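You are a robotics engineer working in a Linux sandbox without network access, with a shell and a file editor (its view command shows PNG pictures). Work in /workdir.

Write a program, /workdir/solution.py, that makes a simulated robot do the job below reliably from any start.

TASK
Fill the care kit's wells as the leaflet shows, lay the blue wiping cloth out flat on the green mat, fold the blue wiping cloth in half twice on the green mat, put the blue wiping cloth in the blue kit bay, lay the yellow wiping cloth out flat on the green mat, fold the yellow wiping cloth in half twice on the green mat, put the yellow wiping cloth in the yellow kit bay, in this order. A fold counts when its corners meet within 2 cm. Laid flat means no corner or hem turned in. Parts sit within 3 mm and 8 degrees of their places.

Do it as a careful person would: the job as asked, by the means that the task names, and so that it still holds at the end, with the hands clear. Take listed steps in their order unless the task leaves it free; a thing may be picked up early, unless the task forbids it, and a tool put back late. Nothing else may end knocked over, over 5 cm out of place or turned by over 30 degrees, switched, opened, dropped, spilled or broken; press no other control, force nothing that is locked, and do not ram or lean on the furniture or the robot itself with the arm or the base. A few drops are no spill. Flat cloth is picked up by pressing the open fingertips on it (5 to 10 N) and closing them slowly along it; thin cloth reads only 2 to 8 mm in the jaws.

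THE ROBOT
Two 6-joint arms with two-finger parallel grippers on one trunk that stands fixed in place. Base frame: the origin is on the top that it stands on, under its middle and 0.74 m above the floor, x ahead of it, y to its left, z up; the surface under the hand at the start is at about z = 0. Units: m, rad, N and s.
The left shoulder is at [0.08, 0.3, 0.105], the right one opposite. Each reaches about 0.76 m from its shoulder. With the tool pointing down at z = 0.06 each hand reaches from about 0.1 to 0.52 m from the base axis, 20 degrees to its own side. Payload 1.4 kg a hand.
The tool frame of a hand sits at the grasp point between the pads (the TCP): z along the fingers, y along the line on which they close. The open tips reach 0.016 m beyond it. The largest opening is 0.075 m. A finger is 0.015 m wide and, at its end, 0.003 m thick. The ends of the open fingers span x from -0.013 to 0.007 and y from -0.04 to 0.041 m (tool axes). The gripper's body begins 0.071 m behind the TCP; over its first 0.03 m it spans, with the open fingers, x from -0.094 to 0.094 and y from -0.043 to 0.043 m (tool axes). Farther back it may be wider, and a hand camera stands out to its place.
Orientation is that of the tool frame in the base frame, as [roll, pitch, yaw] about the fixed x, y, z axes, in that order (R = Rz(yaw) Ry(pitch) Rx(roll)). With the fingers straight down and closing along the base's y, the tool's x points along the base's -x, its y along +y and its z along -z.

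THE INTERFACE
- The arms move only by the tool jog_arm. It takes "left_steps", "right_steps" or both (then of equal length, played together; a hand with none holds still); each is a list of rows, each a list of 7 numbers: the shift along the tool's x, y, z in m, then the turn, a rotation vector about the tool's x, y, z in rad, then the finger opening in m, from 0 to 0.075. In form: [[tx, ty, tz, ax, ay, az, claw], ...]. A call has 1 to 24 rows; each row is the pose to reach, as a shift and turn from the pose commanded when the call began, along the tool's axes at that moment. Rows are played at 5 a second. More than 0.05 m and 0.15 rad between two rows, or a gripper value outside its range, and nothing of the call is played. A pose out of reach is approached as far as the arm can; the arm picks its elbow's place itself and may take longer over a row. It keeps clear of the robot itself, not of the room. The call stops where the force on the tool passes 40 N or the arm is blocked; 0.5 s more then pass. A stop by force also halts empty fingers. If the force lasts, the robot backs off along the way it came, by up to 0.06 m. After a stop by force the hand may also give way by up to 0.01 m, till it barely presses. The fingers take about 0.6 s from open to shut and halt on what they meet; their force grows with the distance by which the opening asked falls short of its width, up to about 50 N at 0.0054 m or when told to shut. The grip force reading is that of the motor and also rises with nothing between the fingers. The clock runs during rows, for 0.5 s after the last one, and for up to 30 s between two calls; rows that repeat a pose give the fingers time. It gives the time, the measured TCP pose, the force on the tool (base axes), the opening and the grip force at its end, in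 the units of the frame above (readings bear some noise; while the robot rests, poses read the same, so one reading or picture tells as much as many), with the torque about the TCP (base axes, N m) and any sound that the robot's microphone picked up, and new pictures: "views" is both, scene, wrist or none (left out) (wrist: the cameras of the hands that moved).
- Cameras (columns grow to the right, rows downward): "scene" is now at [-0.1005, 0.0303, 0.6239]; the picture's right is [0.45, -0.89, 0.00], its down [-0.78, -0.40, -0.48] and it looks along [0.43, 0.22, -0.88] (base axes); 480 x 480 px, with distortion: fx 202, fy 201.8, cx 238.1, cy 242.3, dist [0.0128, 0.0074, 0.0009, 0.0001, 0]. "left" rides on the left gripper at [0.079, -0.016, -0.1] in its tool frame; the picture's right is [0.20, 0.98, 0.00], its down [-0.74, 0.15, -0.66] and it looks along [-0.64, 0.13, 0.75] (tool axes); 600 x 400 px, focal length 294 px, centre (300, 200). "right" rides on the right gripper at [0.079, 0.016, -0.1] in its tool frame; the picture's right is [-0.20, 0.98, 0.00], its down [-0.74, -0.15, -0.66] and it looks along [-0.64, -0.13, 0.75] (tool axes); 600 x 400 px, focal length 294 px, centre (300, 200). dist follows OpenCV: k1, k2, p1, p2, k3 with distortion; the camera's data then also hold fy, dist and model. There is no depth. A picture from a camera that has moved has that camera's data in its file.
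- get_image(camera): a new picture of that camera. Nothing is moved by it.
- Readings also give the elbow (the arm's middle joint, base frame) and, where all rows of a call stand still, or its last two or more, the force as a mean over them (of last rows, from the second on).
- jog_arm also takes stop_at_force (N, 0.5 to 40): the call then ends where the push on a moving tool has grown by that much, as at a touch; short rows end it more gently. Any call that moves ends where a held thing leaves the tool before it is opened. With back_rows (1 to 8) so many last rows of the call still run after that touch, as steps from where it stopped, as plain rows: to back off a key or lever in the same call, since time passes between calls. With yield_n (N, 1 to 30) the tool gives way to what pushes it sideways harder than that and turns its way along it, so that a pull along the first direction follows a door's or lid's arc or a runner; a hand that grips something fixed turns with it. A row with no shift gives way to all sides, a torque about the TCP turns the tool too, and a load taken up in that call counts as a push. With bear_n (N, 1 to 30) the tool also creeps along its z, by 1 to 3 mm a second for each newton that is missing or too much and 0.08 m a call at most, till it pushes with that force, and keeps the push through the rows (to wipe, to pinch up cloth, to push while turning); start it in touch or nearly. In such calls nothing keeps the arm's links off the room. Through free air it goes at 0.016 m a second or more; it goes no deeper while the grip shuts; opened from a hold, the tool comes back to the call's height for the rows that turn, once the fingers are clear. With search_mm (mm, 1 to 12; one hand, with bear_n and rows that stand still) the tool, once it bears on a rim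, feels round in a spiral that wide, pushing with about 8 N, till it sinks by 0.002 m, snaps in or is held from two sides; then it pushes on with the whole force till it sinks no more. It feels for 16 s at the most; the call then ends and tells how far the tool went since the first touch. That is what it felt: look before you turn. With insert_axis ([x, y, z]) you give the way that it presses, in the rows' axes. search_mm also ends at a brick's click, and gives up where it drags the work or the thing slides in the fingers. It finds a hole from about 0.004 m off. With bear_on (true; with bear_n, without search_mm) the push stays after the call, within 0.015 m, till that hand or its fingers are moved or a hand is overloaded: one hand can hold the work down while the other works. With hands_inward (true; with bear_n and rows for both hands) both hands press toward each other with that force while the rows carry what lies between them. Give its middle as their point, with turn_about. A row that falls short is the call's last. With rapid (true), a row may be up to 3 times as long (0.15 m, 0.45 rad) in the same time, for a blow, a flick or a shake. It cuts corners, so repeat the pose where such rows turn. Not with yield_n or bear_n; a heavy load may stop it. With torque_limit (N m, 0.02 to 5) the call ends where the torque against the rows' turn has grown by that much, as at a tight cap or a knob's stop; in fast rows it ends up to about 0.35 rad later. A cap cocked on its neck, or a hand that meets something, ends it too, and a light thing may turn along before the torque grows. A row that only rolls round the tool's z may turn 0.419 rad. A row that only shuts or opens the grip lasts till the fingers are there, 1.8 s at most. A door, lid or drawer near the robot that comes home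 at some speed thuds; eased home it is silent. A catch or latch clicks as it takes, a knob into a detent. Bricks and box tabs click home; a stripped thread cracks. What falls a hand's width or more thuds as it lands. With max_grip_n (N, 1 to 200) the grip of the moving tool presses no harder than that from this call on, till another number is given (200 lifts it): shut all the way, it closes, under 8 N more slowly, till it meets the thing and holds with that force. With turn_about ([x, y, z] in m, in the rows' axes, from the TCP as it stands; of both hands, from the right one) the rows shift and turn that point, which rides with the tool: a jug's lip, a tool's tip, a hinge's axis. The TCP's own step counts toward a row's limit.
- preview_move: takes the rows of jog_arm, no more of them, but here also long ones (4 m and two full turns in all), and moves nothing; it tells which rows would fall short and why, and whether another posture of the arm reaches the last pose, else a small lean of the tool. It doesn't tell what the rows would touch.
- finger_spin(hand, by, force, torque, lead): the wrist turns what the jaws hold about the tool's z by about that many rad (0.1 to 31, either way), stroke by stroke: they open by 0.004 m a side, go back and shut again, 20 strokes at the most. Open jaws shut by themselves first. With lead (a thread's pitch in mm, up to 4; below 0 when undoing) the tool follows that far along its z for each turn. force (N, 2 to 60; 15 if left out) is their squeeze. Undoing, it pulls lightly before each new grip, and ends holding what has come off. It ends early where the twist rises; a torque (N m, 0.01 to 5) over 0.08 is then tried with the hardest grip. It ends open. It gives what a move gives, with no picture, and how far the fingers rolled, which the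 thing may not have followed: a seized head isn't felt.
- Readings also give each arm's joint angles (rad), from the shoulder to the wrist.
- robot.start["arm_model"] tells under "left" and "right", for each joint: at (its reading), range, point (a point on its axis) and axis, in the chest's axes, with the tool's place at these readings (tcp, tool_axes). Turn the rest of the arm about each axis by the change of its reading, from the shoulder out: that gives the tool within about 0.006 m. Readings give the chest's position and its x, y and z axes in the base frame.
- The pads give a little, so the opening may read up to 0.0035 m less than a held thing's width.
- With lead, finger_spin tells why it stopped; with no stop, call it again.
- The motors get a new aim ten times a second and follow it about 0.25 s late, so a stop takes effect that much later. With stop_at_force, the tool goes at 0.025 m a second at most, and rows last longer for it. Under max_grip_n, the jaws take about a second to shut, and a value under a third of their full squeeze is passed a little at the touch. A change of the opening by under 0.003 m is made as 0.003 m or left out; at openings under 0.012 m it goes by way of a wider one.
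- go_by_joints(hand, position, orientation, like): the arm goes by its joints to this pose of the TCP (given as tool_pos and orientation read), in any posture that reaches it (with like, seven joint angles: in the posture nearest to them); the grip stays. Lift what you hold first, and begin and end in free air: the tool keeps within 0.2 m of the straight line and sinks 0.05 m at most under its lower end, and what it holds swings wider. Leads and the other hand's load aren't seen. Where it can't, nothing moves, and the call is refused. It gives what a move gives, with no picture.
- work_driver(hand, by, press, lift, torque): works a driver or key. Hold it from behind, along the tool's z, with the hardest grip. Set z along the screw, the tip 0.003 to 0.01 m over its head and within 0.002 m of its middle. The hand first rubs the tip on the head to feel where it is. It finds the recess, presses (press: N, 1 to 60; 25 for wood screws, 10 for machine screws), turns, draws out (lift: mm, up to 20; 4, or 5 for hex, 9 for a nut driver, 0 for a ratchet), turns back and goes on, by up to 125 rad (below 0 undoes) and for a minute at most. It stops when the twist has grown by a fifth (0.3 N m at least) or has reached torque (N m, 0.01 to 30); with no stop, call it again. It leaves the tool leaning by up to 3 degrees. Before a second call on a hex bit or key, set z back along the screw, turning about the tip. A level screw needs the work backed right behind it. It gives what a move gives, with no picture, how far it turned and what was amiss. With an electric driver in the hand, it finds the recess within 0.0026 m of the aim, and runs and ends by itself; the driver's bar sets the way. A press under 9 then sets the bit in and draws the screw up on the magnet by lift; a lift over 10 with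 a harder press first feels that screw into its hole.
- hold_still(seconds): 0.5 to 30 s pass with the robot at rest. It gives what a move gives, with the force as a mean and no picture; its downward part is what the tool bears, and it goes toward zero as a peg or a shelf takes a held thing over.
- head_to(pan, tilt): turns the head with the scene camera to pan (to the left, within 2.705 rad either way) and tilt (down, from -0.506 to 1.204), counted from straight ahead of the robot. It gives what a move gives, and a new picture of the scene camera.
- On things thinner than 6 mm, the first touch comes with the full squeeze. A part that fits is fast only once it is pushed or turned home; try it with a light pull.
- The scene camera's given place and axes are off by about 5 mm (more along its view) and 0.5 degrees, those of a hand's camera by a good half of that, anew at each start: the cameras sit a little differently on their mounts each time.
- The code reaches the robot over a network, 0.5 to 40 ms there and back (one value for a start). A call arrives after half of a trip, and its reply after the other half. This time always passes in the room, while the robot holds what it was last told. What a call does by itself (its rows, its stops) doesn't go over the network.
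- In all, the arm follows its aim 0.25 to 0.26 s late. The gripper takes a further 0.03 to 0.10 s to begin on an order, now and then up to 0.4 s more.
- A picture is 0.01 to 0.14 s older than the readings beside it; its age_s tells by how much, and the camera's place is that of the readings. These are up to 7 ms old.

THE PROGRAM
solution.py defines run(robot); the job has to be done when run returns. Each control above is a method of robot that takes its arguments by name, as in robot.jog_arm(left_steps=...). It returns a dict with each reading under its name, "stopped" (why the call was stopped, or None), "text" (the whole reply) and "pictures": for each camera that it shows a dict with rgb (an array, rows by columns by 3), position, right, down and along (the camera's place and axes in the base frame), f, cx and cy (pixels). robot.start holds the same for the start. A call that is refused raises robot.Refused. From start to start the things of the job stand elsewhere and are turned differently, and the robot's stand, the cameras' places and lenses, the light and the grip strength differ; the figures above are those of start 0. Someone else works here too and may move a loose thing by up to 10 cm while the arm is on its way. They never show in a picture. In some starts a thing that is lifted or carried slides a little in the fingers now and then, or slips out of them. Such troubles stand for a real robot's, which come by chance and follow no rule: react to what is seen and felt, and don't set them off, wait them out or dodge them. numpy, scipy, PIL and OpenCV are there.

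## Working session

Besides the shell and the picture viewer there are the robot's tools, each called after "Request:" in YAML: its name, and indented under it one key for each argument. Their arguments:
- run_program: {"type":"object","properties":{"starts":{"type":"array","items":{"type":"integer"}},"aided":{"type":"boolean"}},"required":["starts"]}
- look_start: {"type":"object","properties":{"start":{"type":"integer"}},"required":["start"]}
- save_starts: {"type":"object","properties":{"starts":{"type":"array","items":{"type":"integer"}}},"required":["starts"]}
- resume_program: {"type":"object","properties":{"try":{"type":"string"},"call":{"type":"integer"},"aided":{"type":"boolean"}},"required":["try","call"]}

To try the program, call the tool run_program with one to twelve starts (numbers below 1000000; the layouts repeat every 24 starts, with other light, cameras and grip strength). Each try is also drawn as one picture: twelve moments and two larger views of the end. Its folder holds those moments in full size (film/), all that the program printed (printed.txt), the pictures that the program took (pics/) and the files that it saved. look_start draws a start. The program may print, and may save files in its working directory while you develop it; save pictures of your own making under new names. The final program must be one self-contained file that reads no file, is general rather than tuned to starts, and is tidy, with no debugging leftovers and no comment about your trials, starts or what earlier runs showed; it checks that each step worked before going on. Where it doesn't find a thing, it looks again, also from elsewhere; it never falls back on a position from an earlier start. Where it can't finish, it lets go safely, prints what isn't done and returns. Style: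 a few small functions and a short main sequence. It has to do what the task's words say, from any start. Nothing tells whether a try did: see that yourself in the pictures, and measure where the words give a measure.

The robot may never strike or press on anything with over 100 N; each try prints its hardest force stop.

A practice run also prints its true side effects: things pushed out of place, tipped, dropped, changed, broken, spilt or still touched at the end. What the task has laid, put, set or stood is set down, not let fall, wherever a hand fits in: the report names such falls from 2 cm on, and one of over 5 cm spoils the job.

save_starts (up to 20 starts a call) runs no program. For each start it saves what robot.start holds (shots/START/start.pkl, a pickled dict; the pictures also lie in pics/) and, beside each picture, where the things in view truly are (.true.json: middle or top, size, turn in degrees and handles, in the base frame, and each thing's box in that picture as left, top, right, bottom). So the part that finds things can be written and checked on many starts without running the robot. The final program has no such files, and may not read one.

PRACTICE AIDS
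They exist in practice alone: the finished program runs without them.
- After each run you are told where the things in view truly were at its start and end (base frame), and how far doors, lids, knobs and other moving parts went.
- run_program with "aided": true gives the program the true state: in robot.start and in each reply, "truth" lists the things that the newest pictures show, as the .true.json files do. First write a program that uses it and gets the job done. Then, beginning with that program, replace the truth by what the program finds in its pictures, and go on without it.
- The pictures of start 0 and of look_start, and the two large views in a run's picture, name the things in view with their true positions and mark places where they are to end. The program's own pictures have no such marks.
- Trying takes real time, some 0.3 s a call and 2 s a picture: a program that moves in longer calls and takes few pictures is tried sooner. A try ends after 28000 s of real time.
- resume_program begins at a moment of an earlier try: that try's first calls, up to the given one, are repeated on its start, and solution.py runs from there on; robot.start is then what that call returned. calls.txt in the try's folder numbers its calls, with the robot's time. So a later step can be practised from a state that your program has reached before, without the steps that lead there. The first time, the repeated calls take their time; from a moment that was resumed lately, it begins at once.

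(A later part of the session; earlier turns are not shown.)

```bash
cd /workdir && cat src/cloth.py
```

```text
# ---------------------------------------------------------------- seeing the cloths

SIDE, CELL = 0.295, 0.002
TABLE = np.stack(np.meshgrid(np.arange(-0.1, 0.7, CELL), np.arange(-0.5, 0.8, CELL), [0.004]), -1)[:, :, 0]
Corner = namedtuple("Corner", "index point inward merit")


def rest_pose(arm):
    swing = 0.55 * np.sign(arm.base[1])
    return hand_pose(arm.base + 0.3 * ahead(swing) + 0.2 * UP, swing, 0.4)


def overlook(rig, centre):
    """The table's colours as a hand sees them from above, with open and with shut jaws so that they hide less."""
    arm, other = rig.arms if centre[1] > 0 else rig.arms[::-1]
    swings = np.sign(arm.axes[0, 2]) * heading(centre - arm.base) + np.linspace(-0.6, 0.6, 13)
    postures = np.array(list(itertools.product(swings, np.linspace(-0.6, 0.45, 8), np.linspace(0.7, 1.7, 6), [1.45],
                                               np.linspace(1.0, 2.15, 6), [-1.9, -1.5, -1.1, 1.1, 1.5, 1.9])))
    cameras = arm.true_pose(postures) @ arm.mount
    local = apply(np.linalg.inv(cameras), centre + 0.26 * ahead(np.pi / 4 + np.arange(4) * np.pi / 2))
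    crowding = (np.abs(local[..., :2] / local[..., 2:].clip(0.01) + [0, 0.14]) / [1.0, 0.53]).max((1, 2))
    cost = (3 * crowding.clip(0.97) + norm(cameras[:, :3, 3] - centre - 0.38 * UP)
            + 0.02 * np.abs(postures - arm.goal).max(1))
    rig.swing({arm: arm.true_pose(postures[cost.argmin()]), other: rest_pose(other)}, {arm: 0})
    shut = rig.snap(arm)
    rig.set_grip(arm, [OPEN])
    view = rig.look(arm)
    covered = [ndimage.binary_dilation(each.labels == HIDDEN, iterations=4) for each in (view, shut)]
    view.labels = np.select([~covered[0], ~covered[1]], [view.labels, shut.labels], HIDDEN)
    return view.label_at(view.project(TABLE))


def cloth_outline(rig, labels, colour):
    """The outline of the largest patch of that colour outside the tray, counter-clockwise and evenly spaced."""
    mask = (labels == colour) & (floor_height(rig, TABLE) <= MAT_TOP)
    mask = ndimage.binary_opening(ndimage.binary_closing(mask, iterations=2), np.ones((2, 2)))
    contours = cv2.findContours(mask.astype(np.uint8), cv2.RETR_EXTERNAL, cv2.CHAIN_APPROX_NONE)[0]
    contour = max(contours, key=cv2.contourArea, default=None)
    if contour is None or cv2.contourArea(contour) * CELL ** 2 < 0.06 * SIDE ** 2:
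        return None
    points = ndimage.gaussian_filter1d(TABLE[contour[::-1, 0, 1], contour[::-1, 0, 0]], 1, axis=0, mode="wrap")
    run = np.cumsum(norm(points - np.roll(points, 1, 0)))
    return np.transpose([np.interp(np.arange(0, run[-1], CELL), run, values, period=run[-1]) for values in points.T])


def area_of(outline):
    return cv2.contourArea(outline[:, :2].astype(np.float32))


def middle_of(outline):
    return (outline.min(0) + outline.max(0)) / 2


def likely_places(rig, colour, guess):
    """Where to seek the cloth: at `guess`, then where the head sees it, then all over the table."""
    if guess is not None:
        yield guess
    rig.swing({arm: rest_pose(arm) for arm in rig.arms})
    view = rig.look()
    if (rough := cloth_outline(rig, view.label_at(view.project(TABLE)), colour)) is not None:
        yield middle_of(rough)
    yield from apply(rig.mat, [(0, 0, 0), (0, -0.3, 0), (-0.17, -0.3, 0), (0, -0.55, 0)])


def sight_cloth(rig, colour, guess=None):
    """The cloth's outline from above; what one view hides of it is taken from the next."""
    for centre in likely_places(rig, colour, guess):
        labels = HIDDEN
        for aside in ((0, 0, 0), (-0.05, 0.04, 0), (0.05, -0.04, 0), (0.04, 0.06, 0)):
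            labels = np.where(labels == HIDDEN, overlook(rig, centre + aside), labels)
            if (outline := cloth_outline(rig, labels, colour)) is None:
                break
            if norm(middle_of(outline) - centre) > 0.13:
                labels = HIDDEN
            elif KDTree(TABLE[labels == HIDDEN]).query(outline)[0].min() > 0.006:
                break
            centre = middle_of(outline)
        if outline is not None:
            return outline
    raise Trouble("it is not to be seen")


def corners_of(outline):
    """The outline's sharp points; they lie on the hem. Their merit is highest where they look like true corners."""
    def wedge(count):
        before, after = (unit(np.roll(outline, way * count, 0) - np.roll(outline, way * 2, 0)) for way in (1, -1))
        return (heading(before) - heading(after)) % (2 * np.pi), unit(before + after)

    (near, _), (angle, inward), (far, _) = wedge(6), wedge(12), wedge(24)
    sharpness = near + angle
    peaks = (sharpness == ndimage.minimum_filter1d(sharpness, 17, mode="wrap")) & (angle < 2.5)
    merit = 1 - (np.abs(near - 1.65) + np.abs(angle - 1.6) + 0.5 * np.abs(far - 1.57).clip(max=0.6)) / 1.5
    return [Corner(index, outline[index], inward[index], merit[index]) for index in np.flatnonzero(peaks)]


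def rectangle_of(outline):
    """The corners of the four-sided shape whose sides follow the outline, and how far the outline strays from it."""
    box = np.c_[cv2.boxPoints(cv2.minAreaRect(outline[:, :2].astype(np.float32))), outline[:4, 2]]
    for _ in range(2):
        sides = np.linspace(box, np.roll(box, -1, 0), 60, axis=1)
        side, spot = np.divmod(norm(outline[:, None] - sides.reshape(-1, 3)).argmin(1), 60)
        groups = [outline[(side == index) & (spot > 3) & (spot < 56), :2] for index in range(4)]
        if min(map(len, groups)) < 10:
            return box, np.inf
        lines = np.array([cv2.fitLine(group.astype(np.float32), cv2.DIST_L1, 0, 1e-4, 1e-3).ravel() for group in groups])
        lines = np.cross(np.c_[lines[:, :2], np.zeros(4)], np.c_[lines[:, 2:], np.ones(4)])
        crossings = np.cross(np.roll(lines, 1, 0), lines)
        box[:, :2] = crossings[:, :2] / crossings[:, 2:]
    apart = norm(outline[:, None] - np.linspace(box, np.roll(box, -1, 0), 100).reshape(-1, 3))
    return box, max(apart.min(0).max(), apart.min(1).max())


def hem_depths(view, colour, point, along, inward):
    """How far inside this point the cloth begins, and how far its top layer does, whose hem casts a thin shadow."""
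    depths, runs = np.arange(-0.03, 0.045, 0.0005), np.arange(0, 0.036, 0.001)[:, None, None]
    slants = np.linspace(-0.3, 0.3, 21)[:, None, None, None]
    pixels = view.project(point + runs * along + (depths[:, None] + slants * runs) * inward)
    cloth = view.label_at(pixels) == colour
    light = ndimage.map_coordinates(np.log1p(view.rgb.mean(2)), np.moveaxis(pixels, -1, 0)[::-1], order=1)
    rises = ndimage.correlate1d(light, [0.3, 0, 0, 0, -1, 0, 0, 0, 1, 0, 0, 0, -0.3])
    strength = np.percentile(rises * ndimage.minimum_filter1d(cloth, 17), 30, axis=1).max(0)
    rim = depths[(cloth[10, :15].mean(0) > 0.5).argmax()]
    return rim, depths[strength.argmax()] if strength.max() > 0.025 else rim


# ---------------------------------------------------------------- handling the cloths

CORNER_DEPTH, PINCH_GAP, PINCH_FORCE, CANT, SPRING_BACK = 0.026, 0.007, 7, 0.7, 0.005
# A cloth is laid out a little askew on the mat, which brings its far right corner nearer to the right arm.
LAID_OUT = level(0.002, -0.003, -0.1)
SQUARE = SIDE / 2 * np.array([(-1, 1, 0), (-1, -1, 0), (1, -1, 0), (1, 1, 0)])
# The first fold's top layer unrolls beyond the hands, and runs ahead of the lower one in the second fold.
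TOP_LEAD = np.array([-0.003, -0.002, 0])
Pinch = namedtuple("Pinch", "pose point inward depth step cost")


def pinches_at(rig, arm, point, inward, depth=CORNER_DEPTH, step=0.0):
    """The ways, one for each side that the camera can be on, to pinch the cloth's edge at this point.

    The inner fingertip is `depth` inside the edge, and `step` higher than the outer one."""
    tip = point + inward * (depth - PINCH_GAP) / 2
    tip[2] = floor_height(rig, tip)
    turns, tilts = np.radians(np.mgrid[-40:41:5, -20:35:3].reshape(2, -1))
    stowed = {part: well_pose(rig, part) for part in PARTS}
    ways = []
    for side in (-1, 1):
        poses = hand_pose(tip, heading(inward) + side * np.pi / 2 + turns, tilts, side * step / (depth + PINCH_GAP))
        points = apply(poses, hand_points(depth + 3 * PINCH_GAP))
        fits = np.minimum(arm.room(poses), arm.room(raised(poses, 0.02))) > 0.06
        fits &= (points[..., 2] - floor_height(rig, points)).min(1) > -0.008
        fits &= clearance(poses, hand_points(OPEN), stowed) > 0.01
        cost = np.where(fits, 2 * turns ** 2 + 0.7 * tilts ** 2, np.inf)
        if fits.any():
            pose = poses[cost.argmin()]
            ways.append(Pinch(pose, point, ahead(heading(inward) + turns[cost.argmin()]), depth, step, cost.min()))
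    return ways


def arms_apart(rig, left, right):
    """The least distance between the two hands and forearms at these poses."""
    clouds = []
    for arm, pose in zip(rig.arms, (left, right)):
        links = arm.chain(arm.solve(pose))
        knots = np.array([*(apply(links[joint], arm.points[joint]) for joint in (2, 3)), apply(pose, (-0.044, 0, -0.09))])
        bones = np.linspace(knots[:-1], knots[1:], 8).reshape(-1, 1, 3) + 0.04 * np.vstack([np.eye(3), -np.eye(3)])
        clouds.append(np.vstack([apply(pose, hand_points(OPEN)[::5]), bones.reshape(-1, 3)]))
    return norm(clouds[0][:, None] - clouds[1]).min()


def glide(rig, ways, **options):
    """Like `move`, with the fingers leaning wherever the reach demands it."""
    rig.move({arm: arm.leaned(np.array(poses), 0.055) for arm, poses in ways.items()}, room=0.03, **options)


def come_down(rig, poses, widths):
    rig.swing({arm: arm.leaned(raised(pose, 0.08)) for arm, pose in poses.items()}, widths)
    if rig.right in poses:
        rig.look(rig.right)
    glide(rig, {arm: [raised(pose, 0.015), pose] for arm, pose in poses.items()}, speed=0.09)


def ease_off(rig, arms, height):
    """Lifts pressing fingertips straight up from where friction has kept them, so that nothing is dragged."""
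    paths = {}
    for arm in arms:
        shifts = (tip_of(arm.pose) - tip_of(arm.aim)) * [1, 1, 0] + np.outer(np.linspace(0, height, 4), UP)
        paths[arm] = np.vstack([arm.command, arm.solve(arm.leaned(frame(shifts) @ arm.aim))])
    rig.follow(paths, 0.1)


def holds_cloth(arm, least=0.0003):
    return arm.grip == 0 and arm.width > least


def check_held(arms):
    for arm in arms:
        if not holds_cloth(arm):
            raise Trouble(f"the {arm.side} hand holds no cloth")


def scrape(rig, paths, widths, force):
    """Takes the pressing jaws through these widths while the arms go through these joint paths."""
    grips = dict.fromkeys(paths, widths)
    for _ in range(3):
        try:
            return rig.play(paths, grips, trimmed=True)
        except Trouble:  # The robot stops if the rising cloth touches the pads and leaves them again.
            grips = {arm: widths.clip(max=arm.width) for arm in paths}
            with contextlib.suppress(Trouble):
                rig.press(paths, force)


def scrape_one_finger(rig, way, widths, steps, force):
    """Presses the left hand's inner finger down and keeps it in place, while the outer one comes or goes.

    At each of the jaws' `widths`, the inner fingertip is higher than the outer one by one of the `steps`."""
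    arm, middle, span, lead = rig.left, tip_of(way.pose), way.depth + PINCH_GAP, 0
    tips = middle + np.outer(span - widths, way.inward / 2) + np.outer(np.abs(steps), UP / 2)
    cants = np.outer(steps / widths.clip(0.016) - way.step / span, np.cross(way.inward, UP))
    poses = frame(tips, cants) @ frame(-middle) @ way.pose
    come_down(rig, {arm: poses[0]}, {arm: widths[0]})
    rig.press([arm], force)
    for stage in np.array_split(np.arange(1, len(widths)), (len(widths) - 1) // 3):
        scrape(rig, {arm: arm.solve(poses[stage]) + lead}, widths[stage], force)
        pose = poses[stage[-1]]
        lead += 0.7 * (arm.solve(raised(pose, (tip_of(arm.pose) - tip_of(pose))[2])) - arm.q)


def nip(rig, pinches):
    """Presses the open fingertips down astride the edge, shuts them slowly and lifts them a little."""
    span = max(way.depth for way in pinches.values()) + PINCH_GAP
    widths = np.r_[np.arange(span, 0.0119, -0.004), 0, 0]
    if any(way.step for way in pinches.values()):
        way = pinches[rig.left]
        scrape_one_finger(rig, way, widths, way.step, PINCH_FORCE * (0.3 * way.inward - UP))
    else:
        come_down(rig, {arm: way.pose for arm, way in pinches.items()}, dict.fromkeys(pinches, span))
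        rig.press(pinches, -PINCH_FORCE * UP)
        scrape(rig, {arm: [arm.goal] * len(widths) for arm in pinches}, widths, -PINCH_FORCE * UP)
    for _ in range(2):
        with contextlib.suppress(Trouble):
            return ease_off(rig, pinches, 0.012)


def pinch(rig, pinches):
    """Takes the cloth's edge. A hand that comes up empty tries again, turned aside and a little deeper."""
    nip(rig, pinches)
    for arm, way in pinches.items():
        for turn, deeper in ((-0.55, 0.004), (0.55, 0.006)):
            if not holds_cloth(arm, 0.001):
                release(rig, [arm])
                inward = ahead(heading(way.inward) + turn)
                ways = pinches_at(rig, arm, way.point + 0.012 * (way.inward - inward), inward, way.depth + deeper, way.step)
                nip(rig, {arm: max(ways or [way], key=lambda each: each.pose[:, 0] @ way.pose[:, 0])})
    check_held(pinches)


def release(rig, arms):
    """Opens the jaws and draws them off the cloth along the fingers."""
    glide(rig, {arm: [arm.aim] for arm in arms}, grips=dict.fromkeys(arms, 0.014), rest=1)
    glide(rig, {arm: [arm.aim @ frame(-0.014 * UP)] for arm in arms}, speed=0.06)
    glide(rig, {arm: [arm.aim @ frame(-0.03 * UP), raised(arm.aim @ frame(-0.04 * UP), 0.04)] for arm in arms},
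          grips=dict.fromkeys(arms, 0.04), speed=0.1)


def smooth(rig, point, inward, start=0.04):
    """Pins the cloth with one finger, while the other one brushes out from `start` inside its edge and pats that down."""
    start = min(start, 0.064)
    widths, steps = np.r_[np.linspace(0.012, start + 0.006, 13), [start + 0.006] * 3], np.r_[[-0.002] * 13, 0, 0.002, 0.002]
    way = min(pinches_at(rig, rig.left, point, inward, start + 0.012), key=lambda each: each.cost)
    scrape_one_finger(rig, way, widths, steps, -4 * UP)
    ease_off(rig, [rig.left], 0.06)


def drag(rig, point, shift):
    """Slides the top layer along under the shut fingertips."""
    arm = rig.left
    pose = arm.leaned(hand_pose(np.r_[point[:2], MAT_TOP], heading(point - arm.base), 0), 0.1)
    come_down(rig, {arm: pose}, {arm: 0})
    rig.press([arm], -3 * UP)
    goal = tip_of(arm.pose) + shift + SPRING_BACK * unit(shift)
    for _ in range(3):
        glide(rig, {arm: [frame((goal - tip_of(arm.pose)) * [1, 1, 0]) @ arm.aim]}, speed=0.03, trimmed=True)
    ease_off(rig, [arm], 0.06)


def yaw_of(arm, pose):
    """Where the hand's camera faces, counted on past a half turn as far as the wrist is wound."""
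    swing = heading(tip_of(pose) - arm.base)
    return swing + wrap(heading(pose[:, 1]) - np.pi / 2 - swing)


def yaws_abreast(rig, left, right):
    """The yaws of the hands at these poses, once the line between them has been turned to run from right to left."""
    turn = wrap(np.pi / 2 - heading(tip_of(left) - tip_of(right)))
    return turn + np.array([yaw_of(rig.left, left), yaw_of(rig.right, right)])


def choose_pair(rig, outline, luck):
    """Pinches for both hands, best at the two ends of a hem that was not laid down last; None if there are none."""
    corners = corners_of(outline)
    ways = [[(corner, way) for corner in corners for way in pinches_at(rig, arm, corner.point, corner.inward)]
            for arm in rig.arms]
    merits = {corner.index: corner.merit + luck.normal(0, 0.15) for corner in corners}
    pairs = []
    for (first, left), (second, right) in itertools.product(*ways):
        line, yaws = first.point - second.point, yaws_abreast(rig, left.pose, right.pose)
        around = CELL * abs(wrap(first.index - second.index, len(outline)))
        hem = abs(norm(line) - SIDE) < 0.035 and around < 1.15 * norm(line)
        diagonal = norm(line) > SIDE + 0.035 and min(first.merit, second.merit) > 0.5
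        again = norm(apply(rig.mat @ LAID_OUT, SQUARE[:2]) - [first.point, second.point]).max() < 0.05
        merit = (merits[first.index] + merits[second.index] + 1.2 * hem - 1.5 * diagonal - again
                 + 4 * min(norm(line), 0.26) + 0.3 * unit(line)[1]
                 - left.cost - right.cost - np.sum(0.2 * (yaws < 0) + 0.5 * (np.abs(yaws) > np.pi)))
        if norm(line) > 0.15 and unit(line)[1] > -0.3 + 0.6 * (line[0] > 0):
            pairs.append((merit, left, right))
    for _, left, right in sorted(pairs, key=lambda pair: -pair[0]):
        hovers = (arm.leaned(raised(way.pose, 0.12)) for arm, way in zip(rig.arms, (left, right)))
        if min(arms_apart(rig, left.pose, right.pose), arms_apart(rig, *hovers)) > 0.06:
            return dict(zip(rig.arms, (left, right)))
    return None


def lay_by_two(rig, pinches):
    """Lifts the cloth by two points, draws it taut between them and trails it back over the mat."""
    pinch(rig, pinches)
    line = tip_of(rig.left.aim) - tip_of(rig.right.aim)
    yaws = np.radians(np.where(yaws_abreast(rig, rig.left.aim, rig.right.aim) > 0, (32, 135), (-70, -35)))

    def hold(span, *places, **options):
        places, cants = np.hsplit(np.array(places), [3])
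        glide(rig, {arm: rig.mat @ LAID_OUT @ hand_pose(places + (0, min(0, 0.15 - span / 2) + side * span / 2, 0),
                                                        yaw, 0, np.sign(yaw) * cants[:, 0])
                    for arm, side, yaw in zip(rig.arms, (1, -1), yaws)}, **options)
        check_held(pinches)
        return norm(tip_of(rig.left.pose) - tip_of(rig.right.pose))

    glide(rig, {arm: [raised(arm.aim, 0.12)] for arm in rig.arms})
    for span in np.arange(max(norm(line) - 0.01, 0.2), 1.5 * SIDE, 0.012):
        taut = hold(span, (0.08, -0.03, 0.33, 0))
        if span - taut > 0.006:
            break
    hold(taut, (0.24, 0, 0.32, 0), rest=2)
    hold(min(taut - 0.003, 0.35), (-0.05, 0, 0.04, 0.7 * CANT), (-0.137, 0, 0.01, CANT), speed=0.13)
    release(rig, rig.arms)


def trail(rig, arm):
    """Lets the cloth hang from one hand, so that its folds fall open, and trails it over the mat."""
    places = np.array([(0.11, -0.4, 0.44), (0.11, -0.4, 0.37), (0.03, -0.04, 0.07), (0.02, 0, 0.006)])
    places[:, 1] += 0.13 if arm is rig.left else -0.06
    glide(rig, {arm: [raised(arm.aim, max(0, 0.16 - arm.aim[2, 3])), *rig.mat @ hand_pose(places, 0.3)]}, speed=0.2)
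    release(rig, [arm])


def lay_by_one(rig, outline, luck):
    ways = [(corner.merit - way.cost + luck.normal(0, 0.15), arm, way) for corner in corners_of(outline)
            for arm in rig.arms for way in pinches_at(rig, arm, corner.point, corner.inward)]
    if not ways:
        raise Trouble("no edge of it is within reach")
    _, arm, way = max(ways, key=lambda each: each[0])
    rig.swing({other: rest_pose(other) for other in rig.arms if other is not arm})
    pinch(rig, {arm: way})
    trail(rig, arm)


def set_down(rig):
    """Lays whatever cloth a hand still holds aloft on the mat, lets go of it and lifts both hands clear."""
    carrier = next((arm for arm in rig.arms if holds_cloth(arm) and tip_of(arm.pose)[2] > 0.04), None)
    for arm in sorted(rig.arms, key=lambda arm: arm is carrier):
        with contextlib.suppress(Trouble):
            trail(rig, arm) if arm is carrier else release(rig, [arm])
        with contextlib.suppress(Trouble):
            rise(rig, arm)
            if carrier:
                rig.swing({arm: rest_pose(arm)})


def sides_of(box):
    return norm(box - np.roll(box, -1, 0))


def box_of(rig, outline):
    """The corners of the outline's rectangle, as near left, near right, far right, far left."""
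    box = rectangle_of(outline)[0]
    return box[np.argsort((heading(box - box.mean(0)) - heading(rig.mat[:, 1])) % (2 * np.pi))]


def smooth_out(rig, colour, outline):
    """Smooths the blunt corners of a cloth that lies open in its place. Gives its outline and whether it is flat."""
    for rounds in range(3):
        box, stray = box_of(rig, outline), rectangle_of(outline)[1]
        if stray > 0.03 or norm(box - apply(rig.mat @ LAID_OUT, SQUARE)).max() > 0.025:
            break
        if stray < 0.01 and sides_of(box).min() > SIDE - 0.012:
            return outline, True
        blunt = box[norm(box[:, None] - outline).min(1) > 0.009]
        if rounds == 2 or not len(blunt):
            break
        for corner in blunt:
            smooth(rig, corner, unit(box.mean(0) - corner))
        outline = sight_cloth(rig, colour, box.mean(0))
    return outline, False


def spread(rig, colour, luck, guess=None):
    """Lays the cloth out again and again until it lies flat on the mat; gives its outline."""
    last = 0
    for _ in range(14):
        outline, flat = smooth_out(rig, colour, sight_cloth(rig, colour, guess))
        if flat:
            return outline
        pair = area_of(outline) > min(last + 0.05 * SIDE ** 2, 0.6 * SIDE ** 2) and choose_pair(rig, outline, luck)
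        try:
            lay_by_two(rig, pair) if pair else lay_by_one(rig, outline, luck)
            guess, last = rig.mat[:3, 3], area_of(outline) if pair else 0
        except Trouble as trouble:
            print(trouble)
            set_down(rig)
            guess = middle_of(outline)
    raise Trouble("it would not lie flat")


def even_up(rig, colour, box, index, lowest, offset):
    """Smooths one corner of the top layer and slides it to `offset` from the lowest one, which was last seen at `lowest`.

    Gives where the lowest one is now."""
    corner, ways = box[index], unit(box[[index - 1, index - 3]] - box[index])
    for attempt in range(4):
        view = rig.look_from(rig.left, corner + 0.03 * ways.sum(0) + 0.24 * UP, corner)
        rims, hems = np.transpose([hem_depths(view, colour, corner + 0.018 * along, along, inward)
                                   for inward, along in (ways, ways[::-1])])
        lowest = corner + np.where(hems > rims, rims, np.maximum(rims, ways @ (lowest - corner))) @ ways
        top = corner + hems @ ways
        miss = lowest + offset - top
        if attempt == 0:
            smooth(rig, top, unit(ways.sum(0)))
        elif norm(miss) < 0.004 + 0.003 * attempt:
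            return lowest
        elif attempt < 3:
            drag(rig, top + 0.025 * ways.sum(0), miss)
    raise Trouble("its corners would not meet")


def arch(first, last, profile, yaw, turn=0.0, cant=CANT):
    """Hand poses between two points, from a profile of shares of the way and heights. The hand rolls over on the way."""
    shares, heights = np.transpose(profile)
    return hand_pose(first + np.outer(shares, last - first) + np.outer(heights, UP), yaw + turn * shares, 0, -cant * shares)


def corner_tip(outline, corner, inward):
    depths = (outline - corner) @ inward
    return outline[depths < depths.min() + 0.003].mean(0) - inward * (depths.min() + 0.003) / 2


def fold_across(rig, outline):
    """Brings the near corners on to the far ones, a hand on each."""
    box = box_of(rig, outline)
    inward = unit(box.mean(0) - box)
    pinches = {arm: min(pinches_at(rig, arm, corner_tip(outline, corner, way), way), key=lambda each: each.pose[1, 0])
               for arm, corner, way in zip(rig.arms, box, inward)}
    pinch(rig, pinches)
    yaws = np.array([yaw_of(arm, way.pose) for arm, way in pinches.items()])
    turns = wrap(heading(inward[[3, 2]]) - np.pi / 2 - [0.2, 0] - yaws)

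    def carry(inset, *profile, **options):
        ends = box + np.sqrt(2) * inset * inward
        glide(rig, {arm: arch(ends[index], ends[3 - index] + TOP_LEAD, profile, yaws[index], turns[index], (0.7, 0.4)[index])
                    for index, arm in enumerate(rig.arms)}, **options)
        check_held(rig.arms)

    carry(0.008, (0.05, 0.025), (0.3, 0.08), (0.5, 0.09), speed=0.1, rest=1)
    taut = norm(tip_of(rig.left.pose) - tip_of(rig.right.pose))
    carry((SIDE - taut) / 2 + 0.002, (0.6, 0.065), (0.85, 0.022), (1, 0.008), speed=0.06, rest=4)
    release(rig, rig.arms)


def raise_flap(rig, point, inward):
    """Pinches the hem up at this point and leaves it standing, so that a finger can get under it later."""
    arm = rig.left
    pinch(rig, {arm: min(pinches_at(rig, arm, point, inward, 0.03, 0.0006), key=lambda way: way.cost)})
    rig.set_grip(arm, [0.016, 0.016])
    glide(rig, {arm: [raised(arm.aim, 0.05)]}, speed=0.08)


def fold_along(rig, colour, box):
    """Brings the left edge on to the right one."""
    arm = rig.left
    first, last = box[[0, 1]] + 0.62 * (box[[3, 2]] - box[[0, 1]])
    inward = unit(last - first)
    pinch(rig, {arm: min(pinches_at(rig, arm, first, inward, 0.034, 0.0012), key=lambda way: way.pose[0, 0])})
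    profile = (0.05, 0.025), (0.25, 0.044), (0.5, 0.05), (0.7, 0.04), (0.87, 0.028), (1, 0.012)
    glide(rig, {arm: arch(first + 0.032 * inward, last - 0.034 * inward, profile, yaw_of(arm, arm.aim))}, speed=0.08, rest=3)
    check_held([arm])
    release(rig, [arm])


def put_in_bay(rig, colour, outline):
    """Takes the folded cloth by the middle of its last fold and draws it in a curve over the tray's rim into its bay."""
    arm, box = rig.left, box_of(rig, outline)
    spine, hems = box[[0, 3]].mean(0), box[[1, 2]].mean(0)
    pinch(rig, {arm: min(pinches_at(rig, arm, spine, unit(hems - spine), 0.034, 0.005), key=lambda way: way.pose[0, 0])})
    start, bay = tip_of(arm.aim), rig.tray @ level(BAY_X[colour], 0, 0, TRAY_FLOOR)
    last = norm(hems - spine) / 2 - 0.014
    rim = apply(bay, (0, -0.12, 0.06))
    curve = CubicHermiteSpline((0, 1), (start, rim), 0.13 * np.array([unit(spine - hems) + 0.3 * UP, bay[:3, 1]]))
    shares = np.linspace(0.1, 1, 10)
    glide(rig, {arm: [*hand_pose(curve(shares), heading(curve(shares, 1)) - np.pi / 2),
                      *bay @ hand_pose([(0, last - 0.04, 0.04), (0, last, 0.012)], 0)]}, speed=0.08, rest=2)
    check_held([arm])
    release(rig, [arm])
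```

```bash
cd /workdir && cat src/parts.py src/main.py
```

```text
# ---------------------------------------------------------------- seeing the parts

STANDING_SPREAD = np.array([0.01, 0.01, 0.0003, 0.002, 0.002])
GRIPPED_SPREAD = np.array([0.002, 0.002, 0.0004, 0.012, 0.012, 0.004])
HELD_SPREAD = np.array([0.0006, 0.0005, 0.002, 0.006, 0.03, 0.02])
LIKE_ENOUGH = 0.6


def band_sides(part, band, count):
    """A band as a prism: its corners at height zero, and the outward direction of the side after each."""
    if part.round:
        angles = np.arange(count) * 2 * np.pi / count
        return ahead(angles) * band[2], ahead(angles + np.pi / count)
    corners = np.array([(1, -1, 0), (1, 1, 0), (-1, 1, 0), (-1, -1, 0)]) * [*band[2:4], 0]
    points = np.linspace(corners, np.roll(corners, -1, 0), count // 4, endpoint=False, axis=1)
    return points.reshape(-1, 3), np.repeat(ahead(np.arange(4) * np.pi / 2), count // 4, 0)


def likeness(view, part, poses):
    """How well the picture's colours match the part at each of these poses; 1 at best."""
    eyes = apply(np.linalg.inv(poses), view.eye)[:, None]
    matched, total, spill = 0, 0, 0
    for band in part.bands:
        ring, outward = band_sides(part, band, 12)
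        ring = (ring + np.roll(ring, -1, 0)) / 2
        points = np.vstack([ring + UP * z for z in np.linspace(*band[:2], 7)[1::2]])
        normals = np.tile(outward, (3, 1)) * (band[1] - band[0]) * (band[2] + band[3]) / 3
        for end, sign in ((part.bands[0], -1), (part.bands[-1], 1)):
            if band is end:
                points = np.vstack([points, 0.8 * ring + UP * band[sign > 0]])
                normals = np.vstack([normals, np.tile(sign * UP * band[2] * band[3], (12, 1))])
        labels = view.label_at(view.project(apply(poses, points)))
        weights = (unit(eyes - points) * normals).sum(-1).clip(0) * (0.5 if band[4] == WHITE else 1)
        matched += (weights * np.where(labels == HIDDEN, 0.4, labels == band[4])).sum(1)
        total += weights.sum(1)
        if band[4] != WHITE:
            sideways = unit(np.cross(eyes, UP))
            beside = sideways * ((sideways * ring).sum(-1).max(1)[:, None, None] + 0.007)
            around = np.hstack([side * beside + UP * z for side in (-1, 1) for z in np.linspace(*band[:2], 3)])
            labels = view.label_at(view.project(apply(poses, around)))
            spill = np.maximum(spill, (labels == band[4]).mean(1))
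    return matched / total - 0.6 * spill


def part_edges(part, eye):
    """The part's outline and colour borders as seen from `eye`: points, tangents, outward directions, colours."""
    edges = []
    for index, band in enumerate(part.bands):
        corners, outward = band_sides(part, band, 48 if part.round else 24)
        middles, along = (corners + np.roll(corners, -1, 0)) / 2, np.cross(UP, outward)
        facing = ((eye - middles) * outward).sum(1) > 0
        found = [(point + UP * band[0], way, -UP) for point, way in zip(middles[facing], along[facing])]
        if band is part.bands[-1]:
            found += [(point + UP * band[1], way, UP) for point, way in zip(middles[~facing], along[~facing])]
        found += [(corner + UP * z, UP, unit(corner)) for corner in corners[facing != np.roll(facing, 1)]
                  for z in np.arange(band[0] + 0.002, band[1] - 0.001, 0.0025)]
        points, tangents, directions = np.reshape(found, (-1, 3, 3)).swapaxes(0, 1)
        seen = np.ones(len(points), bool)
        for above in part.bands[index + 1:]:
            for z in np.linspace(*above[:2], 3):
                cut = (points + (eye - points) * (z - points[:, 2:]) / (eye[2] - points[:, 2:]))[:, :2] / above[2:4]
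                seen &= (norm(cut) if part.round else np.abs(cut).max(1)) > 0.99
        edges.append((points[seen], tangents[seen], directions[seen], np.full(seen.sum(), band[4])))
    return [np.concatenate(values) for values in zip(*edges)]


def seek_edges(view, part, pose, reach):
    """The part's edge points, which of them the view shows within `reach` pixels, and where."""
    points, tangents, outward, colours = part_edges(part, apply(np.linalg.inv(pose), view.eye))
    return points, *view.edges(apply(pose, points), tangents @ pose[:3, :3].T, outward @ pose[:3, :3].T, colours, reach)


def edge_share(view, part, pose):
    return seek_edges(view, part, pose, 1)[1].mean()


def fit_part(view, part, pose, pivot, spread):
    """Fits the part's edges, letting it shift and turn in the frame `pivot` by about `spread`."""
    twist, inside = np.zeros(6), np.linalg.inv(pivot) @ pose
    for reach in (8, 5, 3, 2):
        twists = twist + 1e-6 * np.eye(7, 6, -1)
        poses = pivot @ frame(twists[:, :3], twists[:, 3:]) @ inside
        points, found, pixels, normals = seek_edges(view, part, poses[0], reach)
        misses = ((view.project(apply(poses, points[found])) - pixels) * normals).sum(-1)
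        twist += robust_step((misses[1:] - misses[0]).T / 1e-6, misses[0], np.diag(spread ** -2.0), twist, reach)[0]
    return pivot @ frame(twist[:3], twist[3:]) @ inside


def floor_height(rig, points):
    """The height of the table, the mat or the tray under these points."""
    on_mat = np.abs(apply(np.linalg.inv(rig.mat), points)[..., :2]).max(-1) < MAT_HALF
    x, y, _ = np.moveaxis(apply(np.linalg.inv(rig.tray), points), -1, 0)
    on_tray = (x > TRAY_BOX[0]) & (x < TRAY_BOX[1]) & (y > TRAY_BOX[2]) & (y < TRAY_BOX[3])
    in_bay = (np.abs(np.abs(x) - BAY_X[BLUE]) < BAY_HALF) & (np.abs(y) < BAY_HALF)
    return np.select([in_bay, on_tray, on_mat], [TRAY_FLOOR, TRAY_TOP, MAT_TOP], 0.0)


def spot_standing(rig, view, part, centre, reach, turned=True):
    """The likeness and the pose of the part where it best fits the view, within `reach` of the pose `centre`."""
    steps = np.arange(-reach, reach, 0.004)
    feet = apply(centre, np.stack(np.meshgrid(steps, steps, [0.0]), -1).reshape(-1, 3))
    feet[:, 2] = floor_height(rig, feet)
    key = next(band for band in part.bands if band[4] != WHITE)
    front = feet + UP * np.mean(key[:2]) + key[3] * unit((view.eye - feet) * [1, 1, 0])
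    feet = feet[(view.label_at(view.project(front)) == key[4]) & (feet[:, 2] < TRAY_TOP)
                & (norm(feet - rig.left.base) > 0.075)]
    if not len(feet):
        return 0, None
    turns = heading(centre[:, 0]) + np.radians(np.arange(0, 180, 6) if turned and not part.round else [0])
    poses = frame(feet, turns[:, None, None] * UP).reshape(-1, 4, 4)
    pose = poses[(likeness(view, part, poses) + 0.15 * (poses[:, 2, 3] == MAT_TOP)).argmax()]
    fit = fit_part(view, part, pose, pose, np.r_[STANDING_SPREAD, 0.2 if turned else 0.005])
    return likeness(view, part, fit[None])[0] - 0.1 * (pose[2, 3] != MAT_TOP), fit


def rise(rig, arm):
    """Draws the hand up and, where it is stretched far out, back."""
    out = (arm.aim[:3, 3] - arm.base) * [1, 1, 0]
    shift = UP * max(0, 0.17 - arm.aim[2, 3]) - unit(out) * max(0, norm(out) - 0.46)
    rig.move({arm: [arm.leaned(frame(share * shift) @ arm.aim, 0.01) for share in (0.33, 0.67, 1)]}, speed=0.2)


def survey(rig, wanted):
    """Looks over the mat, from one side after the other; gives the poses of those wanted parts that it sees."""
    best = dict.fromkeys(wanted, (LIKE_ENOUGH, None))
    rise(rig, rig.left)
    for eye, target in (((0, .16), (0, .02)), ((-.03, -.1), (-.03, .02)), ((.08, 0), (-.05, 0)), ((-.05, -.1), (0, -.17)),
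                        ((0, .25), (0, .3))):
        view = rig.look_from(rig.left, apply(rig.mat, (*eye, 0.36)), apply(rig.mat, (*target, 0)))
        for part in wanted:
            best[part] = max(best[part], spot_standing(rig, view, part, rig.mat, MAT_HALF + 0.09), key=lambda seen: seen[0])
        if min(score for score, _ in best.values()) > 0.78:
            break
    return {part: pose for part, (_, pose) in best.items() if pose is not None}


# ---------------------------------------------------------------- filling the wells

def hand_points(width):
    """Points on the fingers, the gripper's plate and the camera, in the tool's frame."""
    fingers = []
    for side in (-1, 1):
        tip, root, _ = finger_corners(width, side).reshape(3, 2, 2, 3)
        fingers.append(np.linspace(*np.linspace(tip, root, 9, axis=1), 6).reshape(-1, 3))
    plate = list(itertools.product(np.linspace(-0.094, 0.01, 7), np.linspace(-0.05, 0.05, 7), [-0.071]))
    camera = list(itertools.product((0.06, 0.08, 0.1), np.linspace(-0.036, 0.036, 5), (-0.08, -0.1, -0.12)))
    return np.vstack([*fingers, plate, camera])


def clearance(poses, points, others):
    """The least distance, for each pose, between these points and the parts in `others`."""
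    least = np.full(len(poses), 0.1)
    for part, place in others.items():
        if place is not None:
            local = apply(np.linalg.inv(place) @ poses, points)
            half, height = np.max(part.bands, 0)[2:4], part.bands[-1][1]
            aside = norm(local[..., :2]) - half[0] if part.round else (np.abs(local[..., :2]) - half).max(-1)
            least = np.minimum(least, np.maximum(aside, np.abs(local[..., 2] - height / 2) - height / 2).min(1))
    return least


def grip_width(part, hold):
    """The part's width between the jaws, given its pose in the tool's frame."""
    half = np.max(part.bands, 0)[2:4]
    return 2 * (half[0] if part.round else np.abs(hold[1, :2]) @ half)


def well_pose(rig, part):
    return rig.tray @ level(part.well_x, WELL_ROW, np.pi / 2, TRAY_FLOOR)


def rate_holds(rig, part, place, yaws, tilt, gap, others):
    """The best hand pose on the part at `place` among these yaws, with its merit (below zero: not usable)."""
    arm, tip = rig.left, apply(place, UP * part.grip_z)
    poses = hand_pose(tip, yaws, tilt)
    hold = np.linalg.inv(poses[0]) @ place
    room = np.minimum(arm.room(poses), arm.room(raised(poses, 0.042)))
    free = clearance(poses, hand_points(min(grip_width(part, hold) + gap, OPEN)), others)
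    sight = clearance(poses, np.linspace(arm.mount[:3, 3], hold[:3, 3]), others)
    twist = np.abs(wrap(yaws - heading(tip - arm.base)))
    merit = 2.4 + 40 * free.clip(max=0.012) + 10 * sight.clip(max=0.02) + room.clip(max=0.3) - 0.1 * twist
    merit[(room < 0.03) | (free < 0.001)] = -9
    return poses[merit.argmax()], merit.max()


def plan_carry(rig, part, place, goal, others):
    """The hand's poses to take the part at `place` and to set it at `goal`, or None."""
    plans = []
    for tilt in np.radians(np.arange(0, 45, 2)):
        ends = [rate_holds(rig, part, end, np.radians(np.arange(-130, 140, 10)) if part.round
                           else heading(end[None, :, 0]) + across, tilt, gap, others)
                for across in ([0] if part.round else [0, -np.pi / 2, np.pi])
                for end, gap in ((place, 0.022), (goal, 0.006))]
        plans += [(take[1] + put[1] - 2 * tilt ** 2, take[0], put[0]) for take, put in zip(ends[::2], ends[1::2])]
    merit, take, put = max(plans, key=lambda plan: plan[0])
    return (take, put) if merit > 0 else None


def travel(rig, pose, others, load=np.zeros((0, 3)), grip=None):
    """Lifts the left hand as far as needed to clear the parts, swings it over and lowers it to the pose."""
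    arm = rig.left
    points = np.vstack([hand_points(OPEN if grip else arm.width), load])
    for height in np.arange(0.04, 0.26, 0.015):
        ends = [arm.leaned(raised(end, max(0, height - apply(end, TIP)[2])), 0.02) for end in (arm.aim, pose)]
        way = arm.true_pose(np.linspace(*arm.solve(np.array(ends)), 40))
        if apply(way, points)[..., 2].min() > TRAY_TOP + 0.008 and clearance(way, points, others).min() > 0.012:
            break
    rig.move({arm: [ends[0], *way[4::5], arm.leaned(pose, 0)]}, grips={arm: grip or arm.grip})


def take_part(rig, part, pose, places, others):
    """Grips the standing part; gives its pose in the tool's frame."""
    arm, place = rig.left, places[part]
    width = grip_width(part, np.linalg.inv(pose) @ place)
    above = raised(pose, part.bands[-1][1] - part.grip_z + 0.012)
    travel(rig, arm.leaned(above, 0.02), {**others, **places}, grip=min(width + 0.022, OPEN))
    score, places[part] = spot_standing(rig, rig.look(arm), part, place, 0.012, turned=False)
    if score < LIKE_ENOUGH or norm((places[part] - place)[:3, 3]) > 0.012:
        raise Trouble("it is no longer where it was seen")
    turn = 0 if part.round else wrap(heading(places[part][:, 0]) - heading(place[:, 0]), np.pi)
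    pose = frame(places[part][:3, 3], UP * turn) @ frame(-place[:3, 3]) @ pose
    rig.move({arm: [raised(pose, 0.025), pose]}, speed=0.08)
    rig.settle(arm, pose)
    rig.set_grip(arm, [width + 0.012, width + 0.006, width + 0.002, 0, 0])
    if abs(arm.width - width) > 0.007:
        raise Trouble(f"the jaws closed to {arm.width} m")
    view = rig.look(arm)
    tool = tool_in(view, arm)
    place = level(*places[part][:2, 3], heading(place[:, 0]), place[2, 3])
    place = place @ level(0, 0, wrap(heading(tool[:, 1]) - heading(place[:, 0]), np.pi / 2))
    place = frame(tool[:3, 1] * (tool[:3, 1] @ (tool[:3, 3] - apply(place, UP * part.grip_z)))) @ place
    return np.linalg.inv(tool) @ fit_part(view, part, place, place, GRIPPED_SPREAD)


def tool_in(view, arm):
    """The tool's pose as the registered view of its camera gives it."""
    return view.pose @ np.linalg.inv(arm.camera(arm.errors)) @ arm.pose


def spot_held(view, arm, part, hold):
    """The part's pose in the tool's frame: `hold`, unless the view shows that it has slid."""
    if abs(arm.width - grip_width(part, hold)) > 0.009:
        raise Trouble("it has slipped out of the fingers")
    tool = tool_in(view, arm)
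    starts = [raised(tool, -drop) @ frame(turn=(0, pitch, 0)) @ hold for drop in (0, .005, .01, .015) for pitch in (0, -.15, .15)]
    fits = [fit_part(view, part, start, tool, HELD_SPREAD) for start in starts]
    scores = np.array([edge_share(view, part, fit) for fit in fits])
    fit = fits[scores.argmax() if scores.max() > scores[0] + 0.1 else 0]
    ends = view.project(apply(np.array([fit, tool @ hold]), [0 * UP, part.bands[-1][1] * UP]))
    return hold if norm(ends[0] - ends[1]).max() < 4 else np.linalg.inv(tool) @ fit


def hand_for(part, goal, hold, like):
    """The tool's pose that brings the held part to `goal`, turned as near to the pose `like` as its shape allows."""
    spin = heading((like @ hold)[:, 0]) - heading(goal[:, 0])
    return goal @ level(0, 0, spin if part.round else spin - wrap(spin, np.pi)) @ np.linalg.inv(hold)


def let_go(rig, part):
    arm = rig.left
    arm.goal = arm.q
    rig.play({arm: arm.q[None]})
    rig.set_grip(arm, [arm.width + 0.008] * 2)
    rig.move({arm: [arm.leaned(raised(arm.aim, by), 0.01) for by in (0.03, part.bands[-1][1] - part.grip_z + 0.018)]},
             speed=0.07)


def insert(rig, part, hold, twist):
    """Lines the held part up over its well, feels round for the opening and sets it down; tells whether it is in."""
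    arm, depth = rig.left, TRAY_TOP - TRAY_FLOOR
    pose = hand_for(part, well_pose(rig, part) @ level(0, 0, twist), hold, arm.pose)
    rig.move({arm: [raised(pose, depth + 0.003)]}, speed=0.04)
    rig.settle(arm, raised(pose, depth + 0.003))
    for aside in (0 * UP, *0.0025 * ahead(np.arange(6) * np.pi / 3)):
        rig.move({arm: frame(aside + np.outer((depth + 0.005, depth - 0.01), UP)) @ pose}, speed=0.03, trimmed=True)
        if (arm.pose @ hold)[2, 3] < TRAY_TOP - 0.0045:
            rig.move({arm: [raised(arm.pose, TRAY_FLOOR - (arm.pose @ hold)[2, 3] - 0.003)]}, speed=0.03)
        if (arm.pose @ hold)[2, 3] < TRAY_FLOOR + 0.009:
            return True
    rig.move({arm: [raised(pose, depth + 0.008)]}, speed=0.04)
    return False


def stow_part(rig, part, places, stowed):
    """Brings one part to its well, or else to a handier place on the mat; tells whether it is in the well."""
    arm, others = rig.left, {**stowed, **{other: place for other, place in places.items() if other is not part}}
    if part not in places:
        raise Trouble("it is not to be seen")
    if not part.round:
        view = rig.look_from(arm, apply(places[part], 0.24 * UP), places[part][:3, 3])
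        places[part] = fit_part(view, part, places[part], places[part], np.r_[STANDING_SPREAD, 0.2])
    well = well_pose(rig, part)
    for goal in (well, *(rig.mat @ level(x, y, 1.1, MAT_TOP) for y in (0.1, 0.03, -0.04) for x in (0.03, 0.1, -0.04))):
        if plan := plan_carry(rig, part, places[part], goal, others):
            break
    else:
        raise Trouble("there is no room to grip it")
    hold = take_part(rig, part, plan[0], places, stowed)
    foot = apply(hold, band_sides(part, part.bands[0], 12)[0])
    travel(rig, raised(hand_for(part, goal, hold, plan[1]), 0.028), others, foot)
    if goal is well:
        for twist in (0, 0.04, -0.04):
            hold = spot_held(rig.look(arm), arm, part, hold)
            if insert(rig, part, hold, twist):
                let_go(rig, part)
                return True
        goal = places[part]
        travel(rig, raised(hand_for(part, goal, hold, plan[0]), 0.028), others, foot)
    hold = spot_held(rig.look(arm), arm, part, hold)
    rig.move({arm: [arm.leaned(raised(hand_for(part, goal, hold, arm.pose), -0.002), 0)]}, speed=0.04)
    let_go(rig, part)
    return False


def fill_wells(rig):
    stowed = {}
    for part in PARTS:
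        for attempt in range(3):
            try:
                if stow_part(rig, part, survey(rig, PARTS[len(stowed):]), stowed):
                    break
            except Trouble as trouble:
                print(f"{part.name}: {trouble}")
                let_go(rig, part)
        stowed[part] = well_pose(rig, part)


def run(robot):
    rig = Rig(robot)
    find_mat_and_tray(rig)
    fill_wells(rig)
    rise(rig, rig.left)
    rig.look_from(rig.left, apply(rig.tray, (0, 0.02, 0.33)), apply(rig.tray, (0, WELL_ROW, 0)))
```

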